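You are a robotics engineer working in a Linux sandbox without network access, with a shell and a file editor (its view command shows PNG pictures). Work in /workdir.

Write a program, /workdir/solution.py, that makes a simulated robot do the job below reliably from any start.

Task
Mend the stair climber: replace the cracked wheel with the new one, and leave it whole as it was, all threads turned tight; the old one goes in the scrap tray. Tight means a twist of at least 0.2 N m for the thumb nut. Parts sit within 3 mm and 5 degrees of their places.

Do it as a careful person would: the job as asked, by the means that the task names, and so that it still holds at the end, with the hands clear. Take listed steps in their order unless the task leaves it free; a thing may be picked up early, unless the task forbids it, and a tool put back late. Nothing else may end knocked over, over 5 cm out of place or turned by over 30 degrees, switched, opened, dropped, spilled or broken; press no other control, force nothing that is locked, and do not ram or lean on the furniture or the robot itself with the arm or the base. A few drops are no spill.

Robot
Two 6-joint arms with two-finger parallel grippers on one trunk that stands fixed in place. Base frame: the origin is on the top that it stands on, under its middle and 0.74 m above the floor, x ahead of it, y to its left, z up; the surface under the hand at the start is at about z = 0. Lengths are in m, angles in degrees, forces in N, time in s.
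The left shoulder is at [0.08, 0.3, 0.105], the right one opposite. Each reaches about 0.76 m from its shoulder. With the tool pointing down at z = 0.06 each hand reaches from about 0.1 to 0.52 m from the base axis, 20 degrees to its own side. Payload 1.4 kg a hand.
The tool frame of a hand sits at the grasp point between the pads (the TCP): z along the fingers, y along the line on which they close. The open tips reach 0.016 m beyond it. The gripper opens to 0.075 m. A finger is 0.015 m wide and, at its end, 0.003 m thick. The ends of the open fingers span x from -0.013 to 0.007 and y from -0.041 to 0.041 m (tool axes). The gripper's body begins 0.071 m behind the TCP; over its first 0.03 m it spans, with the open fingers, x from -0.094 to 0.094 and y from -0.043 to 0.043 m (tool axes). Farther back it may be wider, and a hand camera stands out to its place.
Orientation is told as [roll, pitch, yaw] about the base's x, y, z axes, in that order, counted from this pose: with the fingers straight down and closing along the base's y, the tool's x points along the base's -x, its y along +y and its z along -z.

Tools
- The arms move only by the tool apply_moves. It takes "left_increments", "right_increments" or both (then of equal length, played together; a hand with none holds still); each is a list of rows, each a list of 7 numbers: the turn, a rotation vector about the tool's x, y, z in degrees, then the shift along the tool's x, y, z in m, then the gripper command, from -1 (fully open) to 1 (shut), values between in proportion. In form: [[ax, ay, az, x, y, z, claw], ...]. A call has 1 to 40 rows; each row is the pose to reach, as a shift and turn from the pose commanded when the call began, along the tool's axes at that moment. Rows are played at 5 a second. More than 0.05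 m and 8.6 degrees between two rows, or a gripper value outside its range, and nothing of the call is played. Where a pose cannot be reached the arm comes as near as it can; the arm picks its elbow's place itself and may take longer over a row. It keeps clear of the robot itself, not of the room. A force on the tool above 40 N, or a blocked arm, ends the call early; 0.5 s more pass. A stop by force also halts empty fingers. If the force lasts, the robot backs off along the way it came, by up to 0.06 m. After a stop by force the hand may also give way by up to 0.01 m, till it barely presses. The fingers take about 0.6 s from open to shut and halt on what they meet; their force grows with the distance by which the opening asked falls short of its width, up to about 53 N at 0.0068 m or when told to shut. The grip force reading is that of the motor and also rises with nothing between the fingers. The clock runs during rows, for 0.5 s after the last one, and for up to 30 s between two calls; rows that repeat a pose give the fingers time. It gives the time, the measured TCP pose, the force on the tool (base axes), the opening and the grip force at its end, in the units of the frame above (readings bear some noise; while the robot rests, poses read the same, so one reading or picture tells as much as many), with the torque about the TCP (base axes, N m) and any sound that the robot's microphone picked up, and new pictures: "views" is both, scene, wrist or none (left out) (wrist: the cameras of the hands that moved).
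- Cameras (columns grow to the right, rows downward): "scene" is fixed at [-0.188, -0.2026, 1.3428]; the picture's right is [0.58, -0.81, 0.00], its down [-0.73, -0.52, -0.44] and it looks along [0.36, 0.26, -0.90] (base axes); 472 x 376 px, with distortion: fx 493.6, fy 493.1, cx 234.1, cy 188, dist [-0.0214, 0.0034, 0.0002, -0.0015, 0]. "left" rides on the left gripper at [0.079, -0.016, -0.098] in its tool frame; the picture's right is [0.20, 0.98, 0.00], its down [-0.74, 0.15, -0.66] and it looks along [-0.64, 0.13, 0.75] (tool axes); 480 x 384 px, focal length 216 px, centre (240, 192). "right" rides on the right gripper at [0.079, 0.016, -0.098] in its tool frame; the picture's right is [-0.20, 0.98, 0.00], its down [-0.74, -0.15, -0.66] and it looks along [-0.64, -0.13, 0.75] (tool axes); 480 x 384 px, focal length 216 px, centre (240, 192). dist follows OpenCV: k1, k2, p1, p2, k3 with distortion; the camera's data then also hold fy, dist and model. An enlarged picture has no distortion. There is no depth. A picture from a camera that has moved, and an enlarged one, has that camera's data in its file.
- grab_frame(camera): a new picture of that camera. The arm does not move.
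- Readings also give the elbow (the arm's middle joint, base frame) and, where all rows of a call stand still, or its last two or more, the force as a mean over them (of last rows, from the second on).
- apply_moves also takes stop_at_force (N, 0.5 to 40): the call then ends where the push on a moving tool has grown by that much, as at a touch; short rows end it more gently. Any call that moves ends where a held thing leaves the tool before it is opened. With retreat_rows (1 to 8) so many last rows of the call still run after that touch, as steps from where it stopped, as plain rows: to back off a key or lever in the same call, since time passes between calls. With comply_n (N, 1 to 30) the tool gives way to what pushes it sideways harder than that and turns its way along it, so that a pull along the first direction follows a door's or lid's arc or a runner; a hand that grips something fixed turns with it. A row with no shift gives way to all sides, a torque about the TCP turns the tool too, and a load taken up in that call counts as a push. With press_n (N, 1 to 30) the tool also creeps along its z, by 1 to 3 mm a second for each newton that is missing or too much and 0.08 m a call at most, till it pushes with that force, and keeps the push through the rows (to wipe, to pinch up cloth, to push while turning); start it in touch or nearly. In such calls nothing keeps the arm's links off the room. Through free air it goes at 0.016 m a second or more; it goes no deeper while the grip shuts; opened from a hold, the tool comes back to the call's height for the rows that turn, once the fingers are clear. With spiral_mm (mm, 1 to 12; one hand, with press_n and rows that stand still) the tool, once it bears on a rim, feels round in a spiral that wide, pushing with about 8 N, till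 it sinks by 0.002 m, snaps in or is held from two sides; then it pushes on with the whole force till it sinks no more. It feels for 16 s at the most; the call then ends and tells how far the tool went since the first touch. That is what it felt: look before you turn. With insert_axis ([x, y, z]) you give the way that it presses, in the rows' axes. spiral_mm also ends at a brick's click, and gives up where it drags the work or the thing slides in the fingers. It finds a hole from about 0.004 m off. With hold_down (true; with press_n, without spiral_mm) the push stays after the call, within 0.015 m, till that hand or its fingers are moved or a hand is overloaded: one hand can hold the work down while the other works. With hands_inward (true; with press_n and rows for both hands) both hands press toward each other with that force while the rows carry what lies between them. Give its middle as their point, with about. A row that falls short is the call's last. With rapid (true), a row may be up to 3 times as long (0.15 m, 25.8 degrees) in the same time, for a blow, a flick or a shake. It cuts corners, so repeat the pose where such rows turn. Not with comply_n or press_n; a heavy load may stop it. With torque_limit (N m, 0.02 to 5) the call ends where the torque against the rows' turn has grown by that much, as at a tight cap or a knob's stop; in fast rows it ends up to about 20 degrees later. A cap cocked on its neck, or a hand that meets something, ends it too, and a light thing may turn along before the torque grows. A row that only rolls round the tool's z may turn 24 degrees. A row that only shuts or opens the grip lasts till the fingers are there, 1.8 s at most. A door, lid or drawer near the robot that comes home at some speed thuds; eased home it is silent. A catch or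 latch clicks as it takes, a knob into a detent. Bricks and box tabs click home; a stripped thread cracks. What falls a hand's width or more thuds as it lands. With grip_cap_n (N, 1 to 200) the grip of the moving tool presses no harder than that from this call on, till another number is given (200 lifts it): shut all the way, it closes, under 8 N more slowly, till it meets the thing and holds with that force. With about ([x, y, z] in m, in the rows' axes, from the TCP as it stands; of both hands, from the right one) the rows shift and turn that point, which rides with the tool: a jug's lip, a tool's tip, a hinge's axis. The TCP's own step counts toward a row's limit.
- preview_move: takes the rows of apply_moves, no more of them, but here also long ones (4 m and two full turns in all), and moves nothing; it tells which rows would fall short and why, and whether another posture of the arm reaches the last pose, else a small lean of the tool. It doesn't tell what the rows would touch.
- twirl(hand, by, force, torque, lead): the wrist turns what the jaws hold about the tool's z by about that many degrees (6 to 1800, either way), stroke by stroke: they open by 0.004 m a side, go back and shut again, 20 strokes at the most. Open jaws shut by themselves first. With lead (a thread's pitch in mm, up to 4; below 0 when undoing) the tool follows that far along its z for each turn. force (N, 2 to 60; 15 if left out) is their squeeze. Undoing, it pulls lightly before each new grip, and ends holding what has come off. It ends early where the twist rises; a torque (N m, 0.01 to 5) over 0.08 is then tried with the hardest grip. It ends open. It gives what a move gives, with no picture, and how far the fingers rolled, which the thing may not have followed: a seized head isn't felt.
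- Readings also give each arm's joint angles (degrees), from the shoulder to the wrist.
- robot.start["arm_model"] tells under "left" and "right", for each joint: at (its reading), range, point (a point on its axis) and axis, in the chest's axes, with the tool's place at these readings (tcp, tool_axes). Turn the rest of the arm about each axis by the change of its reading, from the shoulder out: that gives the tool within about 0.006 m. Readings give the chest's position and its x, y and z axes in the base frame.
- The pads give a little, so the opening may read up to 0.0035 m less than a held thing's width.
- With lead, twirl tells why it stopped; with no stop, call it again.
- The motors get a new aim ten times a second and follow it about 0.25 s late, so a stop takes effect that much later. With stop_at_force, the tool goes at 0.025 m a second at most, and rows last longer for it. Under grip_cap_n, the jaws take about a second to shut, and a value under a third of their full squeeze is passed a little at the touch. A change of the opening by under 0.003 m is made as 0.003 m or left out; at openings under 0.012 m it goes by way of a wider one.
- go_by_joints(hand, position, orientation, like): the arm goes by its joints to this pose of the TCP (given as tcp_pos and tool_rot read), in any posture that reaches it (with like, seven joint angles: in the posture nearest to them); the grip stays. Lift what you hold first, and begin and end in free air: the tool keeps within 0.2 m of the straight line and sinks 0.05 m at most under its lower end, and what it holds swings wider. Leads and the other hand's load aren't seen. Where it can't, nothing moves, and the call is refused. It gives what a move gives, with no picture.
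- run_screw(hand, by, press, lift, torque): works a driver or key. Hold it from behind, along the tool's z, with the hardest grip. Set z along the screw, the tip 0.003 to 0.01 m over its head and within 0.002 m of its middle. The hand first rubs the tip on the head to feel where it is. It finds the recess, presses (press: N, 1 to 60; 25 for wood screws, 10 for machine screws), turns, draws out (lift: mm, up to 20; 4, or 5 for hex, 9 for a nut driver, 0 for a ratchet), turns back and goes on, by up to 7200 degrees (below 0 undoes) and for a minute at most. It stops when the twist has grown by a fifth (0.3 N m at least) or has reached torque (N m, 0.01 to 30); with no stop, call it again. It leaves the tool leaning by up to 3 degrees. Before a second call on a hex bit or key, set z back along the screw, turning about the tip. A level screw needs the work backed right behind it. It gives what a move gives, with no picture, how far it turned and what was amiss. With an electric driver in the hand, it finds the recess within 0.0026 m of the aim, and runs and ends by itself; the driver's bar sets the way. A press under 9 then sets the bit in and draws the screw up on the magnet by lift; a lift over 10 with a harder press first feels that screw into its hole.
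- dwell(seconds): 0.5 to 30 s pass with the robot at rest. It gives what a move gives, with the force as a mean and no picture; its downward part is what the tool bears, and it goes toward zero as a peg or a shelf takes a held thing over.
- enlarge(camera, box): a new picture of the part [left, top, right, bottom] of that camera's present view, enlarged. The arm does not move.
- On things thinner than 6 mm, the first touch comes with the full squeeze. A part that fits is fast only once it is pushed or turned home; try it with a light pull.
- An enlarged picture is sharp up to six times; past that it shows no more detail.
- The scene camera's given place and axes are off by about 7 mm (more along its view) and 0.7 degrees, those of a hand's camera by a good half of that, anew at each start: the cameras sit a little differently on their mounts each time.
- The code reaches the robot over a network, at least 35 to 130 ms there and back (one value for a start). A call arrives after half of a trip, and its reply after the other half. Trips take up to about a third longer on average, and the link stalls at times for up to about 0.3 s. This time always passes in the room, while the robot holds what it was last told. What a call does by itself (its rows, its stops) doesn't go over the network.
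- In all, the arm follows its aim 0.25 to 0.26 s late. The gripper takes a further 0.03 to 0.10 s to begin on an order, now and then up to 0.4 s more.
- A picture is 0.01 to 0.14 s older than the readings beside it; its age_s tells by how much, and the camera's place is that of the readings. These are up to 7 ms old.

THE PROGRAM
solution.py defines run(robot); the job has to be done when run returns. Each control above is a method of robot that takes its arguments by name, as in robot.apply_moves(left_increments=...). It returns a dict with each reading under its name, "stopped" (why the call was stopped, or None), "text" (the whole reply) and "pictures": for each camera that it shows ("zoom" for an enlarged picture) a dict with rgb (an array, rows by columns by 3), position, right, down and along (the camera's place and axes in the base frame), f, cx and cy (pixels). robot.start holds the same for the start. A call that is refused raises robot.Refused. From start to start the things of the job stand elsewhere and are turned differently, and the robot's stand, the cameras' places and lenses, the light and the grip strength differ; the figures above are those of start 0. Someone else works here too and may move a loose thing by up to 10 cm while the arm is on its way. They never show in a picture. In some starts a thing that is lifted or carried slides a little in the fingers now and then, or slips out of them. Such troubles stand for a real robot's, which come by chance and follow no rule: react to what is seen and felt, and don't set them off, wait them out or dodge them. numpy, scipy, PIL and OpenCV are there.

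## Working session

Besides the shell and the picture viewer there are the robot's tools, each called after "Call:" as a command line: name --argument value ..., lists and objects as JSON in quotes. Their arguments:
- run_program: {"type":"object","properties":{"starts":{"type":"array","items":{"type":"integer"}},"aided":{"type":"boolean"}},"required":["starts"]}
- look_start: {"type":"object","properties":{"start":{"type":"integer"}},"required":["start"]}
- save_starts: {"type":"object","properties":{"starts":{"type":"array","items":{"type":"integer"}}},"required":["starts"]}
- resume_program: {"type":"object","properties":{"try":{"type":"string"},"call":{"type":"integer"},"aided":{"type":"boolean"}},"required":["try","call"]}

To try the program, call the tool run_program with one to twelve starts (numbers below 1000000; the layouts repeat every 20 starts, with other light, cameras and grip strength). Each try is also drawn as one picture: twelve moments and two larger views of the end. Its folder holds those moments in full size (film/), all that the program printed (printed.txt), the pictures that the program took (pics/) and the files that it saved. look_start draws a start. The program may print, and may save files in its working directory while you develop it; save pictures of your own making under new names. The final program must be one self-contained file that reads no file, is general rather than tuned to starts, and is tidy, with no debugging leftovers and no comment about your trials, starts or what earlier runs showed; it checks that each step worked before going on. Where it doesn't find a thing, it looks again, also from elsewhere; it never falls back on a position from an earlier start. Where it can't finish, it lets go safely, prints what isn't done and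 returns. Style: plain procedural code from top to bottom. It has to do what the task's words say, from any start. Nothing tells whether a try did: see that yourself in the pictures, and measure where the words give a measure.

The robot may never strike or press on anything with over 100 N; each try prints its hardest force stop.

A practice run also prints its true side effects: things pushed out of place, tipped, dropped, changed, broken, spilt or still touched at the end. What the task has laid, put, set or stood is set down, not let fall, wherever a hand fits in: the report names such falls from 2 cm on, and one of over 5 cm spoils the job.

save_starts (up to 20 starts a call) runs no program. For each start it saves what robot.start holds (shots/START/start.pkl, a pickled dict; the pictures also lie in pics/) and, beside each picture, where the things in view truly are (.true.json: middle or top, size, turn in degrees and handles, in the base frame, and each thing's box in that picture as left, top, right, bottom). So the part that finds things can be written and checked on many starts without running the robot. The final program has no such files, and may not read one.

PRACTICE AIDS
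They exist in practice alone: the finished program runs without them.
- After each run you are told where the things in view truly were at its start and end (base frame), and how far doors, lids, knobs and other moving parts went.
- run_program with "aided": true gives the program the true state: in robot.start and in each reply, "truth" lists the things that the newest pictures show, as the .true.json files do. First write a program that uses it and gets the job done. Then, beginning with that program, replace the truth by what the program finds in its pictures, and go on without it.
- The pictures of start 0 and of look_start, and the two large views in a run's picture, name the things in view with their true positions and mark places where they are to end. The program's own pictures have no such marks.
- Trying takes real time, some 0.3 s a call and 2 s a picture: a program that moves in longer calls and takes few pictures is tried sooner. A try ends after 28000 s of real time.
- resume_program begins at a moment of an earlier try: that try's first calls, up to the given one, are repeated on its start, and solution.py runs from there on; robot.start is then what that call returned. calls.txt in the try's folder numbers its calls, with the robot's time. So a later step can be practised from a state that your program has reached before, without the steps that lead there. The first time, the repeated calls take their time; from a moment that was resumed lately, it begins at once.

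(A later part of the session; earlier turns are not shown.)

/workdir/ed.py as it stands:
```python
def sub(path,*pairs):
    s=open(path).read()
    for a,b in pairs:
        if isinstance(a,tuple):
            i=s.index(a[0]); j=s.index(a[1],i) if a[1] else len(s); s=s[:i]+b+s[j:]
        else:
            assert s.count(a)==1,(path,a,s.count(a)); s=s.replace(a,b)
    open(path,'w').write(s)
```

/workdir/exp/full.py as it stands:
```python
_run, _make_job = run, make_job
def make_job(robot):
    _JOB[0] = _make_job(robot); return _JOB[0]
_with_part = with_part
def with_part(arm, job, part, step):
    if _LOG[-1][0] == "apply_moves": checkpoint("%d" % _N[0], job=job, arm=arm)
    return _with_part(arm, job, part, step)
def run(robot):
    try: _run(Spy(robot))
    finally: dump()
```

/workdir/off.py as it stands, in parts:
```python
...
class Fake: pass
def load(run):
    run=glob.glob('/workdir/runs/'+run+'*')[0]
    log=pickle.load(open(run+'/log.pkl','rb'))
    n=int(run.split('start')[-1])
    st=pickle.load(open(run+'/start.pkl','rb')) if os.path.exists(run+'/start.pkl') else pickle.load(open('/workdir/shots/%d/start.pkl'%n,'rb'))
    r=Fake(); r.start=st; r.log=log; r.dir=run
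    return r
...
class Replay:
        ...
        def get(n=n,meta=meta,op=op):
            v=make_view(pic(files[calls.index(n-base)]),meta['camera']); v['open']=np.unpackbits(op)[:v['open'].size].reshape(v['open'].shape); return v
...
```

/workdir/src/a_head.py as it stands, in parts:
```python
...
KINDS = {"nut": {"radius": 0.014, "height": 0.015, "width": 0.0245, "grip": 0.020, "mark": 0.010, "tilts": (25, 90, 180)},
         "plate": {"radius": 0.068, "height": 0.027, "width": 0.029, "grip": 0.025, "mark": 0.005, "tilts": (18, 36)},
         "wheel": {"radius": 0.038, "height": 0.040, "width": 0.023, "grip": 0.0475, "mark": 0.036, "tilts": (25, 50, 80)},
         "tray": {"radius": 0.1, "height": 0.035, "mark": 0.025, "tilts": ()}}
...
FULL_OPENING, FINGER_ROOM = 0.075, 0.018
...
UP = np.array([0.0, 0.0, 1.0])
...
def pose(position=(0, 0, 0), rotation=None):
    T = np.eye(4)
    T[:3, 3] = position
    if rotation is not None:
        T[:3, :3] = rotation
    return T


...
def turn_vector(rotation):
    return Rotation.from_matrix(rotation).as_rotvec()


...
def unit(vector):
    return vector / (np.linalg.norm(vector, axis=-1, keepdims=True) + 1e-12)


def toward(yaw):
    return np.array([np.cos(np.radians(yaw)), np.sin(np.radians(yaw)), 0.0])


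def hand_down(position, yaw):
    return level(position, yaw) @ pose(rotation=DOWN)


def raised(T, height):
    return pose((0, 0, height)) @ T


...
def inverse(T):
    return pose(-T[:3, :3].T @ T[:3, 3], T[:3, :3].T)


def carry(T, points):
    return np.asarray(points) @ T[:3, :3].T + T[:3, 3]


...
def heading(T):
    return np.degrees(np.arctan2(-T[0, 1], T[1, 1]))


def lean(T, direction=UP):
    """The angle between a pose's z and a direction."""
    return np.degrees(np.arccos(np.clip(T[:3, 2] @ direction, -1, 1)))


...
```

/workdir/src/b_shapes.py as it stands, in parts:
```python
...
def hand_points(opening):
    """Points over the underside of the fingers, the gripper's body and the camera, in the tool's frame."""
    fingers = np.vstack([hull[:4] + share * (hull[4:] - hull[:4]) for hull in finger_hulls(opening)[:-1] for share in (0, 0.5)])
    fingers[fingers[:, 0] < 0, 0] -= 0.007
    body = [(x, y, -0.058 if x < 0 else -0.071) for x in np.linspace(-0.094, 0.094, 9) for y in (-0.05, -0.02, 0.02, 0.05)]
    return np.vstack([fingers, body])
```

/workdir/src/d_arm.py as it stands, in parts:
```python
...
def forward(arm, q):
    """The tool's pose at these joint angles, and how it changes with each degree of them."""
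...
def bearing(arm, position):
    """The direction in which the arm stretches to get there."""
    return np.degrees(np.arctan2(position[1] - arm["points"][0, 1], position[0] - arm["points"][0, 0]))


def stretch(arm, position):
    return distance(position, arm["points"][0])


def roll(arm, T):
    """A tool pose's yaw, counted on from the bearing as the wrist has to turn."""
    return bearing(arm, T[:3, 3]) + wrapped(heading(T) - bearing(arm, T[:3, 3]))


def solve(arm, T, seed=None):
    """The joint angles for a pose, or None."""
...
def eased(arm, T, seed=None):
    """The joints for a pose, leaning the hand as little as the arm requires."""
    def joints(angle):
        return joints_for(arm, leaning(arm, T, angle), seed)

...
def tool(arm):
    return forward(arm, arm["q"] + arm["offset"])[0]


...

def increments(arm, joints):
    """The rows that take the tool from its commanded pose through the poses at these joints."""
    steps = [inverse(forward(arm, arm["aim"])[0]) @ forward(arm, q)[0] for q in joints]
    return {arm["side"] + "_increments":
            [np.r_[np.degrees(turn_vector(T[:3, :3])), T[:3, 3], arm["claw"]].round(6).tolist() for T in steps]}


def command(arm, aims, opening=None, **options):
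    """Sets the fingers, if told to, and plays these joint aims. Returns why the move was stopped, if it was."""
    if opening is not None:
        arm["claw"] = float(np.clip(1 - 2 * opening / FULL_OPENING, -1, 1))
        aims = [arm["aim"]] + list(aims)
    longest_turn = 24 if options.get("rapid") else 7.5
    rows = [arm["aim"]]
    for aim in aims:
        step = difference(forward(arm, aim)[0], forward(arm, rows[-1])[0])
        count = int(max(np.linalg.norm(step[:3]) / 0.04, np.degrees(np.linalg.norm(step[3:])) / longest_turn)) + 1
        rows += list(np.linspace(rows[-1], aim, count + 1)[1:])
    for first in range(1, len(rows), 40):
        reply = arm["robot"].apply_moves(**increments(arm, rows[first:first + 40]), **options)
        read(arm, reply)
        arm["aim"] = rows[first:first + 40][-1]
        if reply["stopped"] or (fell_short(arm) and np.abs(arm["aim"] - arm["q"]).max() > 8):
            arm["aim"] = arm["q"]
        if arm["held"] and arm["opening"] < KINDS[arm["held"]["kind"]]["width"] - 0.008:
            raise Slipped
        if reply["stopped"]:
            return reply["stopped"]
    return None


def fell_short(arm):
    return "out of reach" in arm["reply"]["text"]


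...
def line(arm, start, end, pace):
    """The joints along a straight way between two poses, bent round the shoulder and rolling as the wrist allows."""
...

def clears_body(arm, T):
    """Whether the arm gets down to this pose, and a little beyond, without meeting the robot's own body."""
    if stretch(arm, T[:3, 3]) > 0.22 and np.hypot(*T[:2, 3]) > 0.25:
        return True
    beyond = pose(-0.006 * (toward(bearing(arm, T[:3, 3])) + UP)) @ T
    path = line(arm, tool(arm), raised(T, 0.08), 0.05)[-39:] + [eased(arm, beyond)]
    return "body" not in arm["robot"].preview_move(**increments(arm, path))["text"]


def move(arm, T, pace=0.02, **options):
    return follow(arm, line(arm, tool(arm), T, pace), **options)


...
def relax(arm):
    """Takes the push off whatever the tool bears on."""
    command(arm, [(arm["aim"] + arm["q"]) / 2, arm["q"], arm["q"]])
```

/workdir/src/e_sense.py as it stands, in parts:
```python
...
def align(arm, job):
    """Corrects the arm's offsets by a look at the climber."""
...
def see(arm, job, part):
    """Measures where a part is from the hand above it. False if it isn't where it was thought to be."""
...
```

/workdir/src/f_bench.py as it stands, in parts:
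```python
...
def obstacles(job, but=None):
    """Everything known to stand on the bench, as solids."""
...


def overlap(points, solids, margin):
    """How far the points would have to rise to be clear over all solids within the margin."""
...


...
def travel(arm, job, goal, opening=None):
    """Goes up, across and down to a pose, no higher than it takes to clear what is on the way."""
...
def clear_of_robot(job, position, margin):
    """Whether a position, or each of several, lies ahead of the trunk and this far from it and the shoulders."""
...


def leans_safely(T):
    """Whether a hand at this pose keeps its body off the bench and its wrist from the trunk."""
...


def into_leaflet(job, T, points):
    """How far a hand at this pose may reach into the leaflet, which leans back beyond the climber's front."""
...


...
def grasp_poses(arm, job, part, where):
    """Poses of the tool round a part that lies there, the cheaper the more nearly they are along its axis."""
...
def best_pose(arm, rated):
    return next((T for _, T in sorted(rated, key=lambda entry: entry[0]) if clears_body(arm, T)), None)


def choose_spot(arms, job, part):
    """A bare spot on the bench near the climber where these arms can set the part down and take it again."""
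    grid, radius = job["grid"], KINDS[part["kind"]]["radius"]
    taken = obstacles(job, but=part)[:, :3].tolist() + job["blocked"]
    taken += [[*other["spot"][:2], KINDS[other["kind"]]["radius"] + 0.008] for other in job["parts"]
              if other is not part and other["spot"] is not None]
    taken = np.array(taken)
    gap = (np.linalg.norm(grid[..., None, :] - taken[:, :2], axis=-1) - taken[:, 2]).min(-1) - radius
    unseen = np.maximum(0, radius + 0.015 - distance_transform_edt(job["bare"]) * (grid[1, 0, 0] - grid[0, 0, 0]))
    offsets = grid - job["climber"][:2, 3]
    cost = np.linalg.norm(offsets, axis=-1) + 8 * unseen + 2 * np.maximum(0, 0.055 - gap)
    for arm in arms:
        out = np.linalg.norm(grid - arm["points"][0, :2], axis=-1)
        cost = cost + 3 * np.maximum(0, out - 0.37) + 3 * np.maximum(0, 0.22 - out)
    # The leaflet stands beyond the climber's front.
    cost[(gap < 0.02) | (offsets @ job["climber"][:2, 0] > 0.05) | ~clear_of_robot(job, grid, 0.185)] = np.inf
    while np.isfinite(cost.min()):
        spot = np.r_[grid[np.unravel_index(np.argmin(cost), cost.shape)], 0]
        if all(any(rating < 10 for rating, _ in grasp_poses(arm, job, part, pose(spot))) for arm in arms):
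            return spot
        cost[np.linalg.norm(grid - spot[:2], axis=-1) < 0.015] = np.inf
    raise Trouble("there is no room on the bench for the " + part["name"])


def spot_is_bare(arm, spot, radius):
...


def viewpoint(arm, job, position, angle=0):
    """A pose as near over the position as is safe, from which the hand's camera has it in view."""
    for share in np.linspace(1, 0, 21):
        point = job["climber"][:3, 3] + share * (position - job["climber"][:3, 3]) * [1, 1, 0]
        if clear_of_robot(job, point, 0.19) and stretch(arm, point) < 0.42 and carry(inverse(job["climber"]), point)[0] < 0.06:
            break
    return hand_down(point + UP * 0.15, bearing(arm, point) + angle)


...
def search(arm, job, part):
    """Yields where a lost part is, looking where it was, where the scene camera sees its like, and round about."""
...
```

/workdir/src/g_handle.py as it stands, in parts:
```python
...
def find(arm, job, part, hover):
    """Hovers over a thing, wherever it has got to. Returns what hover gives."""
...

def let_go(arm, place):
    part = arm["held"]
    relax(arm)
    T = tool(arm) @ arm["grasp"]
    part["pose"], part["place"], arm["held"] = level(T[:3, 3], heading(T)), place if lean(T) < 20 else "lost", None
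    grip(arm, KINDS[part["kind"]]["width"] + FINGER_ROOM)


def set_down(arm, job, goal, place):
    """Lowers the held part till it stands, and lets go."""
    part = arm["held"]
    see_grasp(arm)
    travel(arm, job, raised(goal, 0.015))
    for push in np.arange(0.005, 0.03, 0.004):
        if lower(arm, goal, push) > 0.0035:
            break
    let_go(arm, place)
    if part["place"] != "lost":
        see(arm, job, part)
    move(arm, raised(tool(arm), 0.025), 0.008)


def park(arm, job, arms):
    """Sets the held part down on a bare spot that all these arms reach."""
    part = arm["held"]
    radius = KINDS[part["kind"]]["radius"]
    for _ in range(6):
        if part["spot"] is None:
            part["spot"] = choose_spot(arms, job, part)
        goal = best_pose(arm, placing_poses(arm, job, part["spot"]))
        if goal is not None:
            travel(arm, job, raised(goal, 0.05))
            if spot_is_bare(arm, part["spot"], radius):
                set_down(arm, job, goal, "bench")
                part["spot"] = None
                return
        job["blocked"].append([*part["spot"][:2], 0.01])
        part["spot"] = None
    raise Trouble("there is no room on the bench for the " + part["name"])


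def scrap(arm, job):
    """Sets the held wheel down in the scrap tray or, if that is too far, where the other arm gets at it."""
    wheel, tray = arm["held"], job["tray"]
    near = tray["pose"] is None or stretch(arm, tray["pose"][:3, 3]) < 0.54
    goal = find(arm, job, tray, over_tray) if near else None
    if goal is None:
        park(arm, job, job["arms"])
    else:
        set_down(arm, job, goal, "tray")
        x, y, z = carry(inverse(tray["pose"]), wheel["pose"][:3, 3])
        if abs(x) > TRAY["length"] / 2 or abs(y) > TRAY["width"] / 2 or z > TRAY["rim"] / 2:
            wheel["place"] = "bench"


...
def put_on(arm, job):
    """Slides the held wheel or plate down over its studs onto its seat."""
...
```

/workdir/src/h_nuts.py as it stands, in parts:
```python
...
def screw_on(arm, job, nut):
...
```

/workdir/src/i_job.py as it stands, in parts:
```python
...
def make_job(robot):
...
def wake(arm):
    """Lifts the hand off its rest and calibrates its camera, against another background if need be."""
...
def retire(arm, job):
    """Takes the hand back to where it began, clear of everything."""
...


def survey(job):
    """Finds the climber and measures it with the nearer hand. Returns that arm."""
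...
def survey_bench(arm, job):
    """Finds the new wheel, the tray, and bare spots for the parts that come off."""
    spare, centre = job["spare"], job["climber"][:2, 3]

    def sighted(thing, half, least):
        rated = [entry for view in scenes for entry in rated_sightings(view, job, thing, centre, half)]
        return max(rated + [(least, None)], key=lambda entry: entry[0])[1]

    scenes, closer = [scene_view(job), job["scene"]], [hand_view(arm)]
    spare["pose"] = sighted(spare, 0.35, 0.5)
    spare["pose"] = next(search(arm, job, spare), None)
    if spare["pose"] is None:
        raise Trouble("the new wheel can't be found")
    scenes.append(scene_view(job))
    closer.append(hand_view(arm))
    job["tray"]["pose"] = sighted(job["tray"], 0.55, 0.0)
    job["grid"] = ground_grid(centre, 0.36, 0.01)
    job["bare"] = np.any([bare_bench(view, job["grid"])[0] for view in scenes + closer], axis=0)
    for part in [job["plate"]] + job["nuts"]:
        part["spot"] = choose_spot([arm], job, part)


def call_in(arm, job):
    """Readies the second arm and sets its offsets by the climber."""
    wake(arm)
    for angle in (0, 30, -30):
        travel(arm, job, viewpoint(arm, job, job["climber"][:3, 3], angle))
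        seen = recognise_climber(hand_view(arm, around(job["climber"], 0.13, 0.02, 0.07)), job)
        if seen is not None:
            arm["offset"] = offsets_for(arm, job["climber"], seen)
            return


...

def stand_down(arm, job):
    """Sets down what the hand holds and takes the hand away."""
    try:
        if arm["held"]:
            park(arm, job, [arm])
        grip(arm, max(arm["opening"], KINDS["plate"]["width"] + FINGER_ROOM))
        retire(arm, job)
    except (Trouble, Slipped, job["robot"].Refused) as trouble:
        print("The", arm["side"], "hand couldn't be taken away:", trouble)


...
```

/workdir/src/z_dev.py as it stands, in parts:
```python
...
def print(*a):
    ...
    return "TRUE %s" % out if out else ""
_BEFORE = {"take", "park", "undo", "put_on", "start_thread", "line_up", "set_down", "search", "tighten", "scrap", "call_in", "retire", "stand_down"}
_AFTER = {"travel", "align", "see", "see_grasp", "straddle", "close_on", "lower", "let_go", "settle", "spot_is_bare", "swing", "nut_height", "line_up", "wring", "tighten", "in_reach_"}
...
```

View /workdir/runs/033_start173/film.png

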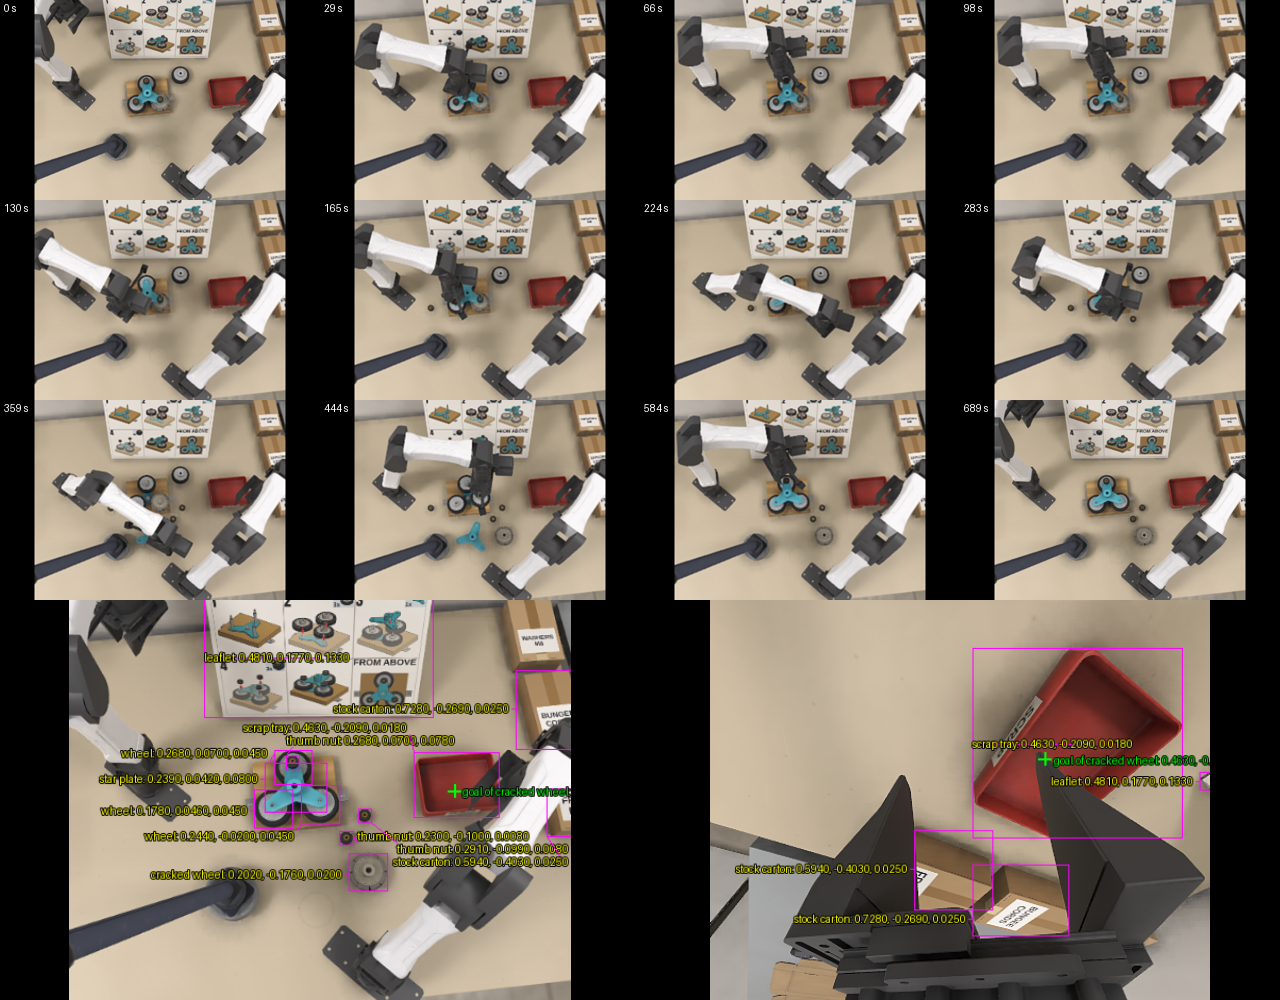

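```bash
cd /workdir && sed -n 6,16p runs/033_start173/log.txt | cut -c1-200; sed -n 260,298p runs/033_start173/log.txt | cut -c1-220; grep -n "preview" runs/033_start173/log.txt | cut -c1-300; cat > t.py <<'E'
from off import *
n,st=pickle.load(open('runs/033_start173/ck_337.pkl','rb'))
job,arm=st['job'],st['arm']
print(job['climber'][:3,3],heading(job['climber']),arm['points'][0],job['arms'][1]['points'][0])
for p in job['parts']: print(p['name'],p['place'],None if p['pose'] is None else p['pose'][:3,3]*1000)
for part in job['nuts'][1:]:
    w=part['pose']; print('stretch',stretch(arm,w[:3,3]))
    solids, points = obstacles(job, but=part), hand_points(KINDS[part["kind"]]["width"] + FINGER_ROOM)
    for a in (0,30,-30,60,-60,90,-90):
        T=hand_down(w[:3,3]+UP*0.02,bearing(arm,w[:3,3])+a)
        low=forward(arm,eased(arm,T)+arm['offset'])[0]
        print(a,leans_safely(T),'%.1f'%lean(low,-UP),[round(overlap(carry(low,points),solids,m)*1000) for m in (0.004,0.008,0.012,0.016,0.02)],'%.3f'%into_leaflet(job,low,points))
    print([round(c,1) for c,_ in grasp_poses(arm,job,part,w)])
E
python3 t.py
```

```text
[5 t10]       fit 0.78 [0.   0.14 0.39] [-0.01 -0.09 -0.06]
[7 t14]       fallen [231.7   14.78   0.  ] best 0.30 [261.2   41.31  31.97] lean 75 all 75:0.30 50:0.29 56:0.27 86:0.25 73:0.24 78:0.23 level 0.22
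[7 t15]       fallen [407.95  -9.47   0.  ] best 0.94 [410.83  -7.86  -5.68] lean 0 all 0:0.94 1:0.93 2:0.92 2:0.92 2:0.91 2:0.91 level 0.94
[7 t18]       fallen [408.45  -9.72   0.  ] best 0.93 [410.81  -7.87  -5.63] lean 0 all 0:0.93 2:0.93 1:0.93 2:0.92 2:0.91 2:0.91 level 0.93
[7 t21]       fallen [231.7   14.78   0.  ] best 0.30 [240.91  65.81  33.33] lean 88 all 88:0.30 88:0.27 83:0.25 25:0.23 57:0.23 49:0.22 level 0.15
[7 t21] >> search new wheel
[8 t24]   travel   | tcp [348.18   8.83 151.03] yaw -45.2 lean 9.4 w 50.0 F [-5.0, 4.3, -3.0] Mz -0.06 
[10 t27]       fallen [409.95  -5.47   0.  ] best 0.87 [410.97  -5.3   -1.61] lean 0 all 0:0.87 0:0.84 0:0.83 0:0.83 0:0.82 0:0.82 level 0.87
[10 t27]   make_out new wheel [411.09  -5.32  18.39] lean 0 
[12 t29]       fallen [ 473.2  -209.72    0.  ] best 0.39 [ 479.91 -207.51   -0.44] lean 0 all 0:0.39 level 0.39
[12 t29]       fallen [ 473.2  -209.72    0.  ] best 0.33 [ 480.21 -179.56    0.46] lean 0 all 0:0.33 level 0.33
[183 t545] >> scrap 
[183 t545] >> park 
   [184 apply_moves] left hand out of reach, approached as far as the arm can: row 22 (row 22: the arm would meet the other arm; short by 0.005 m and 0.0 degrees) | left joints allow a turn about the tool's z of: [30.0, 
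[184 t557]   travel   | tcp [ 215.58 -166.19  111.86] yaw -161.3 lean 8.0 w 22.4 F [-1.1, 2.4, -1.3] Mz 0.05 TRUE [('cracked wheel', (0.201, -0.169, 0.082), -148.0, 7)]
[185 t558]   spot_is_bare  True | tcp [ 215.58 -166.19  111.86] yaw -161.3 lean 8.0 w 22.4 F [-1.1, 2.4, -1.3] Mz 0.05 
[185 t558] >> set_down 
[186 t559]       fit 0.71 [0.1  0.04 0.09] [-0.03 -0.2   0.02]
[186 t559]   see_grasp  True g [-0.39 -0.01 48.95] tilt [-0.52  0.32] | tcp [ 215.58 -166.19  111.86] yaw -161.3 lean 8.0 w 22.4 F [-1.1, 2.4, -1.3] Mz 0.05 
   [187 apply_moves] left hand out of reach, approached as far as the arm can: row 3 (row 3: the arm would meet the other arm; short by 0.01 m and 2.0 degrees) | left joints allow a turn about the tool's z of: [30.0, 0.0
[187 t561]   travel   | tcp [ 216.42 -168.72  106.41] yaw -161.5 lean 8.2 w 22.4 F [-0.1, -1.6, 0.2] Mz 0.05 TRUE [('cracked wheel', (0.201, -0.171, 0.076), -148.0, 7)]
   [188 apply_moves] left hand out of reach, approached as far as the arm can: row 14 (row 14: the arm would meet the other arm; short by 0.005 m and 1.0 degrees) | left joints allow a turn about the tool's z of: [30.0, 
[188 t568]   lower  65.99 | tcp [ 214.67 -171.15  110.03] yaw -161.6 lean 9.6 w 22.4 F [-1.3, 4.6, -2.4] Mz 0.03 TRUE [('cracked wheel', (0.201, -0.174, 0.08), -148.0, 9)]
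[190 t573]   let_go   | tcp [ 214.98 -170.95  110.25] yaw -161.5 lean 9.7 w 41.5 F [0.1, 2.1, -1.4] Mz 0.06 TRUE [('cracked wheel', (0.202, -0.176, 0.02), -149.0, 0)]
[191 t575]       fit 0.09 [ -1.77 -13.36   1.68] [ 0.77 -0.41  0.  ]
[191 t575]   see cracked wheel False | tcp [ 214.98 -170.95  110.25] yaw -161.5 lean 9.7 w 41.5 F [0.1, 2.1, -1.4] Mz 0.06 
   [192 apply_moves] left hand out of reach, approached as far as the arm can: row 2 (row 2: the arm would meet the other arm; short by 0.013 m and 1.0 degrees) | left joints allow a turn about the tool's z of: [30.0, 0.
[192 t576] CHECKPOINT 192 call 192
[192 t576] >> take new wheel
   [193 apply_moves] left hand out of reach, approached as far as the arm can: row 2 (row 2: the arm would meet the other arm; short by 0.005 m and 1.0 degrees) | left joints allow a turn about the tool's z of: [30.0, 0.
[193 t580]   travel   | tcp [ 216.05 -175.88  120.86] yaw -161.5 lean 11.4 w 41.5 F [-0.1, -0.2, 0.7] Mz 0.04 
[194 t581]       fit 0.00 [0. 0. 0.] [0. 0. 0.]
[194 t581]   see new wheel False | tcp [ 216.05 -175.88  120.86] yaw -161.5 lean 11.4 w 41.5 F [-0.1, -0.2, 0.7] Mz 0.04 
[194 t581] >> search new wheel
[195 t588]   travel   | tcp [354.06   7.42 144.49] yaw -45.7 lean 8.7 w 41.5 F [4.2, -3.8, 2.3] Mz -0.05 
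[197 t593]       fallen [410.97  -3.3    0.  ] best 0.86 [412.17  -3.44  -0.84] lean 0 all 0:0.86 0:0.82 0:0.81 0:0.81 0:0.81 0:0.80 level 0.86
[197 t593]   make_out new wheel [412.26  -3.47  19.16] lean 0 
[198 t600]   travel   | tcp [410.92  -3.57  72.5 ] yaw -131.0 lean 0.1 w 41.5 F [-1.9, 0.9, -0.3] Mz 0.03 
[199 t601]       fit 0.82 [-0.58 -1.33 -0.2 ] [-0.13 -0.58 -0.  ]
[199 t601]   see new wheel True | tcp [410.92  -3.57  72.5 ] yaw -131.0 lean 0.1 w 41.5 F [-1.9, 0.9, -0.3] Mz 0.03 
[201 t608]   settle   | tcp [410.49  -5.67  58.58] yaw -130.9 lean 0.6 w 41.5 F [4.1, -3.6, 0.5] Mz 0.0 
[202 t609]       fit 0.80 [-1.73 -1.89  0.43] [-0.11 -0.19 -0.  ]
[202 t609]   see new wheel True | tcp [410.49  -5.67  58.58] yaw -130.9 lean 0.6 w 41.5 F [4.1, -3.6, 0.5] Mz 0.0 
[204 t613]       fit 0.72 [ 0.25 -0.52  0.08] [0.52 0.51 0.  ]
[204 t613]   see new wheel True | tcp [409.23  -5.5   48.03] yaw -131.1 lean 0.5 w 41.5 F [4.4, -4.5, 1.1] Mz -0.03 TRUE [('wheel', (0.396, -0.007, 0.02), -1.0, 1)]
[204 t613]   straddle new wheel True | tcp [409.23  -5.5   48.03] yaw -131.1 lean 0.5 w 41.5 F [4.4, -4.5, 1.1] Mz -0.03 
[205 t615]   close_on new wheel True | tcp [409.73  -5.9   49.11] yaw -130.9 lean 0.2 w 22.4 F [3.9, -4.4, 0.6] Mz -0.01 
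[207 t621]       fit 0.76 [ 0.4  -0.04  0.07] [-0.24 -0.34 -0.  ]
[207 t621]   see_grasp  True g [-0.62  0.33 49.56] tilt [-0.19 -0.24] | tcp [408.76  -4.53  59.3 ] yaw -130.9 lean 0.6 w 22.4 F [-1.6, 2.4, -2.1] Mz 0.01 TRUE [('wheel', (0.394, -0.005, 0.03), 0.0, 0)]
[207 t621] >> put_on 
74:   [50 preview_move] left hand would fall short: row 27, 28, 29, 30, 31, 32, 33, 34, 35 (row 27: joint 6 at its end (1 is at the shoulder); short by 0.004 m and 177.0 degrees; another posture of the arm reaches the last pose)
215:   [153 preview_move] every row is in reach
232:   [164 preview_move] every row is in reach
326:   [229 preview_move] every row is in reach
340:   [240 preview_move] every row is in reach
369:   [263 preview_move] every row is in reach
[0.24 0.03 0.  ] 45.49018698776764 [0.06 0.3  0.06] [ 0.06 -0.3   0.06]
wheel climber None
wheel climber None
cracked wheel bench [ 216.39 -179.41   61.79]
nut climber [281.85  68.84  77.21]
nut bench [ 241.5  -101.3    -1.07]
nut bench [303.27 -99.97  -0.46]
plate climber [243.49  31.06  66.27]
new wheel climber [258.41 -21.4   25.14]
scrap tray bench [ 472.45 -210.47    0.  ]
stretch 0.4403579104139318
0 True 0.0 [63, 63, 76, 76, 90] 0.000
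30 True 0.0 [15, 41, 63, 76, 90] 0.000
-30 True 0.0 [41, 41, 63, 63, 76] 0.000
60 True 0.0 [19, 41, 41, 76, 90] 0.000
-60 True 0.0 [41, 63, 63, 63, 76] 0.000
90 True 0.0 [26, 40, 40, 53, 63] 0.000
-90 True 0.0 [63, 63, 76, 76, 90] 0.000
[]
stretch 0.4680357565737844
0 True 3.1 [0, 0, 0, 0, 0] 0.000
30 True 1.8 [0, 0, 0, 18, 18] 0.000
-30 True 1.8 [13, 17, 17, 17, 17] 0.000
60 True 0.0 [1, 1, 17, 17, 17] 0.000
-60 True 0.0 [14, 14, 24, 24, 24] 0.000
90 True 0.0 [1, 4, 17, 17, 17] 0.000
-90 True 0.0 [14, 14, 24, 24, 24] 0.000
[np.float64(4.4), np.float64(9.8)]
```

```bash
cd /workdir && sed -n 70,80p runs/033_start173/log.txt | cut -c1-420; cat > t.py <<'E'
from off import *
r=load('033_start173')
name,k,rep=r.log[49]
rows=np.array(k['left_increments']); print(rows[[0,1,10,20,24,25,26,27,28,33,34]]); print(r.log[47][2].get('left_joint angles'),r.log[48][2].get('left_joint angles'),r.log[50][2].get('left_joint angles'))
import re,collections
c=collections.Counter()
for f in glob.glob('runs/0[23]*/log.pkl'):
    try: log=pickle.load(open(f,'rb'))
    except Exception: continue
    for name,k,rep in log:
        m=re.search(r'\(row \d+: ([^;]*);',rep['text'])
        if m: c[(name,m.group(1)[:40],f.split('/')[1])]+=1
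for k,v in sorted(c.items()): print(k,v)
E
python3 t.py
```

```text
[47 t149]   swing   | tcp [282.77  67.92 103.24] yaw 68.9 lean 0.3 w 24.8 F [2.2, -1.9, 1.4] Mz -0.03 TRUE [('thumb nut', (0.271, 0.07, 0.09), 96.0, 1)]
[49 t153]       fit 0.95 [ 0.53  1.55 -1.46] [ 0.39 -0.17 12.33]
[49 t153]   see_grasp  True g [-1.58  0.06 21.47] tilt [ 0.26 -0.12] | tcp [282.42  68.79 112.22] yaw 69.0 lean 0.2 w 24.8 F [-0.2, -0.2, -1.7] Mz 0.04 TRUE [('thumb nut', (0.27, 0.071, 0.098), 96.0, 1)]
[49 t153] >> park 
   [50 preview_move] left hand would fall short: row 27, 28, 29, 30, 31, 32, 33, 34, 35 (row 27: joint 6 at its end (1 is at the shoulder); short by 0.004 m and 177.0 degrees; another posture of the arm reaches the last pose)
[52 t165]   travel   | tcp [117.02 122.74  70.53] yaw -164.0 lean 0.5 w 24.8 F [0.1, -0.9, 2.0] Mz 0.01 TRUE [('thumb nut', (0.104, 0.125, 0.054), -137.0, 1)]
[53 t165]   spot_is_bare  True | tcp [117.02 122.74  70.53] yaw -164.0 lean 0.5 w 24.8 F [0.1, -0.9, 2.0] Mz 0.01 
[53 t165] >> set_down 
[54 t166]       fit 0.93 [-0.15 -0.1  -0.2 ] [-0.07  0.13  0.03]
[54 t166]   see_grasp  True g [-1.75  0.13 21.66] tilt [ 0.41 -0.15] | tcp [117.02 122.74  70.53] yaw -164.0 lean 0.5 w 24.8 F [0.1, -0.9, 2.0] Mz 0.01 
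[55 t168]   travel   | tcp [116.95 122.38  35.08] yaw -164.1 lean 0.4 w 24.8 F [-0.6, 0.1, 1.3] Mz 0.03 TRUE [('thumb nut', (0.104, 0.126, 0.019), -137.0, 1)]
[[  -1.2    -0.23    6.73   -0.      0.01    0.01    1.  ]
 [  -1.2    -0.14   13.58   -0.      0.01    0.01    1.  ]
 [  -1.33    0.49   75.18    0.      0.06    0.01    1.  ]
 [  -2.06    1.18  143.61    0.      0.11    0.02    1.  ]
 [  -2.59    1.61  170.98    0.      0.13    0.02    1.  ]
 [  -2.74    1.74  177.82    0.      0.13    0.02    1.  ]
 [   2.76   -1.78 -175.27    0.      0.14    0.02    1.  ]
 [   2.71   -1.79 -168.43    0.      0.14    0.02    1.  ]
 [   2.67   -1.8  -161.58    0.      0.15    0.02    1.  ]
 [   2.41   -1.89 -127.36    0.      0.17    0.03    1.  ]
 [   2.43   -1.88 -127.36   -0.01    0.17    0.11    1.  ]]
[38.5, 6.6, 0.0, 100.9, 74.8, 89.1, 107.8] None [85.7, -18.1, 0.0, 126.3, 75.1, 89.3, -77.6]
('apply_moves', 'joint 1 at its end (1 is at the shoulder', '020_start11') 2
('apply_moves', 'joint 4 at its end (1 is at the shoulder', '020_start11') 1
('apply_moves', 'joint 4 at its end (1 is at the shoulder', '020_start6') 1
('apply_moves', 'the arm would meet the other arm', '033_start173') 5
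('apply_moves', "the arm would meet the robot's body", '020_start1') 12
('apply_moves', "the arm would meet the robot's body", '020_start11') 1
('apply_moves', "the arm would meet the robot's body", '020_start6') 38
('apply_moves', "the arm would meet the robot's body", '022_start107') 2
('apply_moves', "the arm would meet the robot's body", '023_start133') 15
('preview_move', 'joint 6 at its end (1 is at the shoulder', '022_start107') 1
('preview_move', 'joint 6 at its end (1 is at the shoulder', '023_start120') 1
('preview_move', 'joint 6 at its end (1 is at the shoulder', '023_start127') 1
('preview_move', 'joint 6 at its end (1 is at the shoulder', '023_start129') 1
('preview_move', 'joint 6 at its end (1 is at the shoulder', '023_start133') 1
('preview_move', 'joint 6 at its end (1 is at the shoulder', '027_start140') 1
('preview_move', 'joint 6 at its end (1 is at the shoulder', '027_start153') 1
('preview_move', 'joint 6 at its end (1 is at the shoulder', '033_start144') 1
('preview_move', 'joint 6 at its end (1 is at the shoulder', '033_start173') 1
('preview_move', "the arm would meet the robot's body", '022_start101') 1
('preview_move', "the arm would meet the robot's body", '022_start106') 1
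('preview_move', "the arm would meet the robot's body", '022_start115') 1
('preview_move', "the arm would meet the robot's body", '022_start118') 2
('preview_move', "the arm would meet the robot's body", '023_start128') 2
('preview_move', "the arm would meet the robot's body", '023_start133') 5
('preview_move', "the arm would meet the robot's body", '027_start155') 1
('preview_move', "the arm would meet the robot's body", '028_start153') 3
('preview_move', "the arm would meet the robot's body", '033_start166') 2
('preview_move', "the arm would meet the robot's body", '033_start178') 2
```

```bash
cd /workdir && cat > t.py <<'E'
from ed import sub
sub('src/d_arm.py',
(('def increments(arm, joints):','def command('),'''def increments(arm, joints):
    """The rows that take the tool from its commanded pose through the poses at these joints."""
    rows, turned = [], np.zeros(3)
    for q in joints:
        T = inverse(forward(arm, arm["aim"])[0]) @ forward(arm, q)[0]
        short = turn_vector(T[:3, :3])
        turned = min(short, short - 2 * np.pi * unit(short), key=lambda vector: np.linalg.norm(vector - turned))
        rows.append(np.r_[np.degrees(turned), T[:3, 3], arm["claw"]].round(6).tolist())
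    return {arm["side"] + "_increments": rows}


'''),
('''def roll(arm, T):''','''def from_other_arm(arm, position):
    """How far a position, or each of several, lies from the other arm, which rests stretched out ahead."""
    return np.sign(arm["points"][0, 1]) * (position[..., 1] + arm["points"][0, 1])


def roll(arm, T):'''),
(('def clears_body(arm, T):','def move('),'''def clears_robot(arm, T):
    """Whether the arm gets down to this pose, and a little beyond, without meeting the robot's body or other arm."""
    if stretch(arm, T[:3, 3]) > 0.22 and min(np.hypot(*T[:2, 3]), from_other_arm(arm, T[:3, 3])) > 0.25:
        return True
    beyond = pose(-0.006 * (toward(bearing(arm, T[:3, 3])) + UP)) @ T
    path = line(arm, tool(arm), raised(T, 0.08), 0.05)[-39:] + [eased(arm, beyond)]
    return "would meet" not in arm["robot"].preview_move(**increments(arm, path))["text"]


'''))
sub('src/f_bench.py',
('if clears_body(arm, T))','if clears_robot(arm, T))'),
('''KINDS[other["kind"]]["radius"] + 0.008] for other in job["parts"]
              if other''','''KINDS[other["kind"]]["radius"] + KINDS[other["kind"]]["mark"] / 2]
              for other in job["parts"] if other'''),
('''        cost = cost + 3 * np.maximum(0, out - 0.37) + 3 * np.maximum(0, 0.22 - out)
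''','''        cost = cost + 3 * np.maximum(0, out - 0.37) + 3 * np.maximum(0, 0.22 - out)
        cost = cost + 8 * np.maximum(0, 0.21 - from_other_arm(arm, grid))
'''),
('''        if clear_of_robot(job, point, 0.19) and stretch(arm, point) < 0.42 and carry(inverse(job["climber"]), point)[0] < 0.06:
''','''        if clear_of_robot(job, point, 0.19) and from_other_arm(arm, point) > 0.2 and stretch(arm, point) < 0.42 \\
                and carry(inverse(job["climber"]), point)[0] < 0.06:
'''))
sub('src/g_handle.py',
('''    """Lowers the held part till it stands, and lets go."""''','''    """Lowers the held part till it stands, and lets go. False if the arm doesn't get down there."""'''),
('''            break
    let_go(arm, place)
    if part["place"] != "lost":
        see(arm, job, part)
    move(arm, raised(tool(arm), 0.025), 0.008)
''','''            break
    if fell_short(arm) and tool(arm)[2, 3] > goal[2, 3] + 0.006:
        relax(arm)
        return False
    let_go(arm, place)
    if part["place"] != "lost":
        see(arm, job, part)
    move(arm, raised(tool(arm), 0.025), 0.008)
    return True
'''),
('''            if spot_is_bare(arm, part["spot"], radius):
                set_down(arm, job, goal, "bench")
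''','''            if spot_is_bare(arm, part["spot"], radius) and set_down(arm, job, goal, "bench"):
'''),
('''    near = tray["pose"] is None or stretch(arm, tray["pose"][:3, 3]) < 0.54
    goal = find(arm, job, tray, over_tray) if near else None
    if goal is None:
        park(arm, job, job["arms"])
    else:
        set_down(arm, job, goal, "tray")
''','''    goal = find(arm, job, tray, over_tray) if reaches_tray(arm, job) else None
    if goal is None or not set_down(arm, job, goal, "tray"):
        park(arm, job, job["arms"])
    else:
'''),
('''def scrap(arm, job):''','''def reaches_tray(arm, job):
    T = job["tray"]["pose"]
    return T is None or (stretch(arm, T[:3, 3]) < 0.54 and from_other_arm(arm, T[:3, 3]) > 0.16)


def scrap(arm, job):'''))
sub('src/i_job.py',
('''    for part in [job["plate"]] + job["nuts"]:
''','''    if not reaches_tray(arm, job):
        job["cracked"]["spot"] = choose_spot(job["arms"], job, job["cracked"])
    for part in [job["plate"]] + job["nuts"]:
'''))
E
python3 t.py; ls runs/033_start173/ck*; cat > t.py <<'E'
from off import *
import sys
for run in ['033_start173']+[r.split('/')[1] for r in sorted(glob.glob('runs/02[237]_start*')) if int(r.split('start')[1])%20 in (0,3,13,8,9)]:
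    f=sorted(glob.glob('runs/%s/ck_[0-9]*.pkl'%run),key=lambda f:int(f.split('ck_')[1][:-4]))
    if not f: continue
    n,st=pickle.load(open(f[0],'rb'))
    job,arm=st['job'],st['arm']
    if 'bare' not in job: continue
    for p in job['parts']:
        p['spot']=None
        if p['name']!='new wheel' and p['kind']!='tray': p['place']='climber'
    T=job['tray']['pose']
    print(run,arm['side'],'climber',job['climber'][:2,3],'tray',None if T is None else (T[:2,3],round(stretch(arm,T[:3,3]),3),round(from_other_arm(arm,T[:3,3]),3)),end=' ')
    if not reaches_tray(arm,job):
        job['cracked']['spot']=choose_spot(job['arms'],job,job['cracked']); print('ferry',job['cracked']['spot'][:2],end=' ')
    for p in [job['plate']]+job['nuts']:
        p['spot']=choose_spot([arm],job,p); print(p['spot'][:2],end=' ')
    print()
E
python3 t.py
```

```text
runs/033_start173/ck_106.pkl
runs/033_start173/ck_152.pkl
runs/033_start173/ck_173.pkl
runs/033_start173/ck_192.pkl
runs/033_start173/ck_228.pkl
runs/033_start173/ck_262.pkl
runs/033_start173/ck_337.pkl
runs/033_start173/ck_60.pkl
033_start173 left climber [0.24 0.03] tray (array([ 0.47, -0.21]), 0.656, np.float64(0.09)) ferry [ 0.14 -0.07] [ 0.26 -0.16] [0.11 0.12] [ 0.34 -0.08] Traceback (most recent call last):
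  File "/workdir/t.py", line 17, in <module>
    p['spot']=choose_spot([arm],job,p); print(p['spot'][:2],end=' ')
              ~~~~~~~~~~~^^^^^^^^^^^^^
  File "<string>", line 140, in choose_spot
off.Trouble: there is no room on the bench for the nut
```

```bash
cd /workdir && cat > t.py <<'E'
from off import *
st=pickle.load(open('shots/13/start.pkl','rb')); r=Fake(); r.start=st
job=make_job(r); arm=job['arms'][1]
print(arm['range'])
for s in (0.36,0.39,0.41,0.42,0.43,0.44,0.45):
    out=[]
    for z in (0.091,0.111,0.125):
        q=solve(arm,hand_down(np.r_[arm['points'][0,:2]+s*toward(50)[:2],z],50))
        out.append(None if q is None else np.round(q[1:4]))
    print(s,out)
for n in range(20):
    tr=json.load(open('shots/%d/pics/000_scene.true.json'%n))
    tr=tr if isinstance(tr,list) else tr.get('things',tr)
    nuts=[t['centre'] for t in tr if t['name']=='thumb nut' and 'centre' in t]; ty=[t['centre'] for t in tr if t['name']=='scrap tray' and 'centre' in t]
    sp=[t['centre'] for t in tr if t['name']=='wheel' and 'centre' in t and t['centre'][2]<0.03]
    print(n,[(a['side'],'nuts %.3f-%.3f'%(min(stretch(a,p) for p in nuts),max(stretch(a,p) for p in nuts)),'tray',[round(stretch(a,p),2) for p in ty],'spare',[round(stretch(a,p),2) for p in sp]) for a in job['arms']])
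E
python3 t.py
```

```text
[[-148.  173.]
 [ -88.  118.]
 [  38.  175.]
 [ -88.   88.]
 [   2.  178.]
 [-118.  118.]]
0.36 [array([30., 74., 76.]), array([30., 70., 80.]), array([30., 66., 84.])]
0.39 [array([38., 62., 80.]), array([39., 56., 85.]), array([40., 51., 89.])]
0.41 [array([44., 51., 85.]), array([46., 43., 91.]), array([48., 37., 96.])]
0.42 [array([48., 44., 88.]), array([51., 35., 95.]), array([ 55.,  23., 102.])]
0.43 [array([53., 35., 92.]), None, None]
0.44 [array([ 63.,  15., 102.]), None, None]
0.45 [None, None, None]
0 [('left', 'nuts 0.252-0.341', 'tray', [0.5], 'spare', [0.22]), ('right', 'nuts 0.525-0.610', 'tray', [0.32], 'spare', [0.41])]
1 [('left', 'nuts 0.396-0.480', 'tray', [0.76], 'spare', [0.56]), ('right', 'nuts 0.257-0.349', 'tray', [0.25], 'spare', [0.15])]
2 [('left', 'nuts 0.423-0.510', 'tray', [0.77], 'spare', [0.58]), ('right', 'nuts 0.297-0.390', 'tray', [0.3], 'spare', [0.2])]
3 [('left', 'nuts 0.252-0.341', 'tray', [0.5], 'spare', [0.22]), ('right', 'nuts 0.525-0.610', 'tray', [0.32], 'spare', [0.4])]
4 [('left', 'nuts 0.423-0.510', 'tray', [0.77], 'spare', [0.61]), ('right', 'nuts 0.297-0.390', 'tray', [0.3], 'spare', [0.22])]
5 [('left', 'nuts 0.423-0.510', 'tray', [0.77], 'spare', [0.58]), ('right', 'nuts 0.297-0.390', 'tray', [0.3], 'spare', [0.21])]
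6 [('left', 'nuts 0.423-0.510', 'tray', [0.77], 'spare', [0.56]), ('right', 'nuts 0.297-0.390', 'tray', [0.3], 'spare', [0.13])]
7 [('left', 'nuts 0.396-0.480', 'tray', [0.76], 'spare', [0.62]), ('right', 'nuts 0.257-0.349', 'tray', [0.25], 'spare', [0.29])]
8 [('left', 'nuts 0.423-0.510', 'tray', [0.77], 'spare', [0.67]), ('right', 'nuts 0.297-0.390', 'tray', [0.3], 'spare', [0.35])]
9 [('left', 'nuts 0.396-0.480', 'tray', [0.76], 'spare', [0.64]), ('right', 'nuts 0.257-0.349', 'tray', [0.25], 'spare', [0.29])]
10 [('left', 'nuts 0.423-0.510', 'tray', [0.77], 'spare', [0.59]), ('right', 'nuts 0.297-0.390', 'tray', [0.3], 'spare', [0.23])]
11 [('left', 'nuts 0.465-0.549', 'tray', [0.82], 'spare', [0.69]), ('right', 'nuts 0.273-0.366', 'tray', [0.32], 'spare', [0.34])]
12 [('left', 'nuts 0.465-0.549', 'tray', [0.82], 'spare', [0.65]), ('right', 'nuts 0.273-0.366', 'tray', [0.32], 'spare', [0.19])]
13 [('left', 'nuts 0.280-0.369', 'tray', [0.65], 'spare', [0.46]), ('right', 'nuts 0.335-0.425', 'tray', [0.41], 'spare', [0.45])]
14 [('left', 'nuts 0.423-0.510', 'tray', [0.77], 'spare', [0.62]), ('right', 'nuts 0.297-0.390', 'tray', [0.3], 'spare', [0.26])]
15 [('left', 'nuts 0.423-0.510', 'tray', [0.77], 'spare', [0.46]), ('right', 'nuts 0.297-0.390', 'tray', [0.3], 'spare', [0.16])]
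16 [('left', 'nuts 0.465-0.549', 'tray', [0.82], 'spare', [0.69]), ('right', 'nuts 0.273-0.366', 'tray', [0.32], 'spare', [0.31])]
17 [('left', 'nuts 0.423-0.510', 'tray', [0.77], 'spare', [0.52]), ('right', 'nuts 0.297-0.390', 'tray', [0.3], 'spare', [0.16])]
18 [('left', 'nuts 0.465-0.549', 'tray', [0.82], 'spare', [0.52]), ('right', 'nuts 0.273-0.366', 'tray', [0.32], 'spare', [0.13])]
19 [('left', 'nuts 0.396-0.480', 'tray', [0.76], 'spare', [0.6]), ('right', 'nuts 0.257-0.349', 'tray', [0.25], 'spare', [0.19])]
```

```bash
cd /workdir && cat > t.py <<'E'
from off import *
for n in range(20):
    st=pickle.load(open('shots/%d/start.pkl'%n,'rb')); print(n,np.array(st['left_tcp_pos']),np.array(st['right_tcp_pos']),end=' | ')
E
python3 t.py
```

```text
0 [0.4  0.29 0.11] [ 0.4  -0.29  0.12] | 1 [0.4  0.29 0.12] [ 0.4  -0.29  0.12] | 2 [0.4  0.29 0.12] [ 0.4  -0.29  0.12] | 3 [0.4  0.29 0.12] [ 0.4  -0.29  0.12] | 4 [0.4  0.29 0.12] [ 0.4  -0.29  0.12] | 5 [0.4  0.29 0.12] [ 0.4  -0.29  0.12] | 6 [0.4  0.29 0.12] [ 0.4  -0.29  0.12] | 7 [0.4  0.29 0.12] [ 0.4  -0.29  0.12] | 8 [0.4  0.29 0.12] [ 0.4  -0.29  0.13] | 9 [0.4  0.29 0.12] [ 0.4  -0.29  0.12] | 10 [0.4  0.29 0.12] [ 0.4  -0.29  0.12] | 11 [0.4  0.29 0.12] [ 0.4  -0.29  0.13] | 12 [0.4  0.29 0.12] [ 0.4  -0.29  0.12] | 13 [0.24 0.46 0.12] [ 0.4  -0.29  0.12] | 14 [0.4  0.29 0.12] [ 0.4  -0.29  0.13] | 15 [0.4  0.29 0.12] [ 0.4  -0.29  0.13] | 16 [0.4  0.29 0.12] [ 0.4  -0.29  0.12] | 17 [0.4  0.29 0.12] [ 0.4  -0.29  0.12] | 18 [0.4  0.29 0.12] [ 0.4  -0.29  0.13] | 19 [0.4  0.29 0.12] [ 0.4  -0.29  0.12] | 
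```

```bash
cd /workdir && cat > t.py <<'E'
from ed import sub
sub('src/i_job.py',
('''    if not reaches_tray(arm, job):
        job["cracked"]["spot"] = choose_spot(job["arms"], job, job["cracked"])
''',''),
(('def call_in(arm, job):','def stand_down('),'''def change_arms(old, new, job):
    """Takes one hand away and brings in the other, setting its offsets by the climber."""
    if new is old:
        return
    retire(old, job)
    if not new["calibrated"]:
        wake(new)
    centre = job["climber"][:3, 3]
    facing, back = bearing(new, centre), max(0.02, stretch(new, centre) - 0.38)
    for angle in (0, 30, -30):
        travel(new, job, hand_down(centre - back * toward(facing) + UP * 0.15, facing + angle))
        if align(new, job):
            return


def discard(arm, job):
    """Gets the cracked wheel into the tray, with the other arm if this one doesn't get there."""
    wheel, tray = job["cracked"], job["tray"]
    seat = job["climber"] @ wheel["seat"]
    if reaches_tray(arm, job) or any(stretch(other, seat[:3, 3]) > 0.39 for other in job["arms"]):
        with_part(arm, job, wheel, lambda: scrap(arm, job))
    if wheel["place"] != "tray" and tray["pose"] is not None:
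        nearer = min(job["arms"], key=lambda other: stretch(other, tray["pose"][:3, 3]))
        change_arms(arm, nearer, job)
        with_part(nearer, job, wheel, lambda: scrap(nearer, job))
        change_arms(nearer, arm, job)


def mend(job):
    arm = survey(job)
    survey_bench(arm, job)
    for part in job["nuts"] + [job["plate"]]:
        with_part(arm, job, part, lambda: park(arm, job, [arm]))
    discard(arm, job)
    for part in (job["spare"], job["plate"]):
        with_part(arm, job, part, lambda: put_on(arm, job))
    for nut in job["nuts"]:
        screw_on(arm, job, nut)
    retire(arm, job)


'''))
E
python3 t.py; sed -i 's/"scrap", "call_in", "retire"/"scrap", "change_arms", "retire"/' src/z_dev.py; ./build.sh exp/full.py
```

```text
(no output)
```

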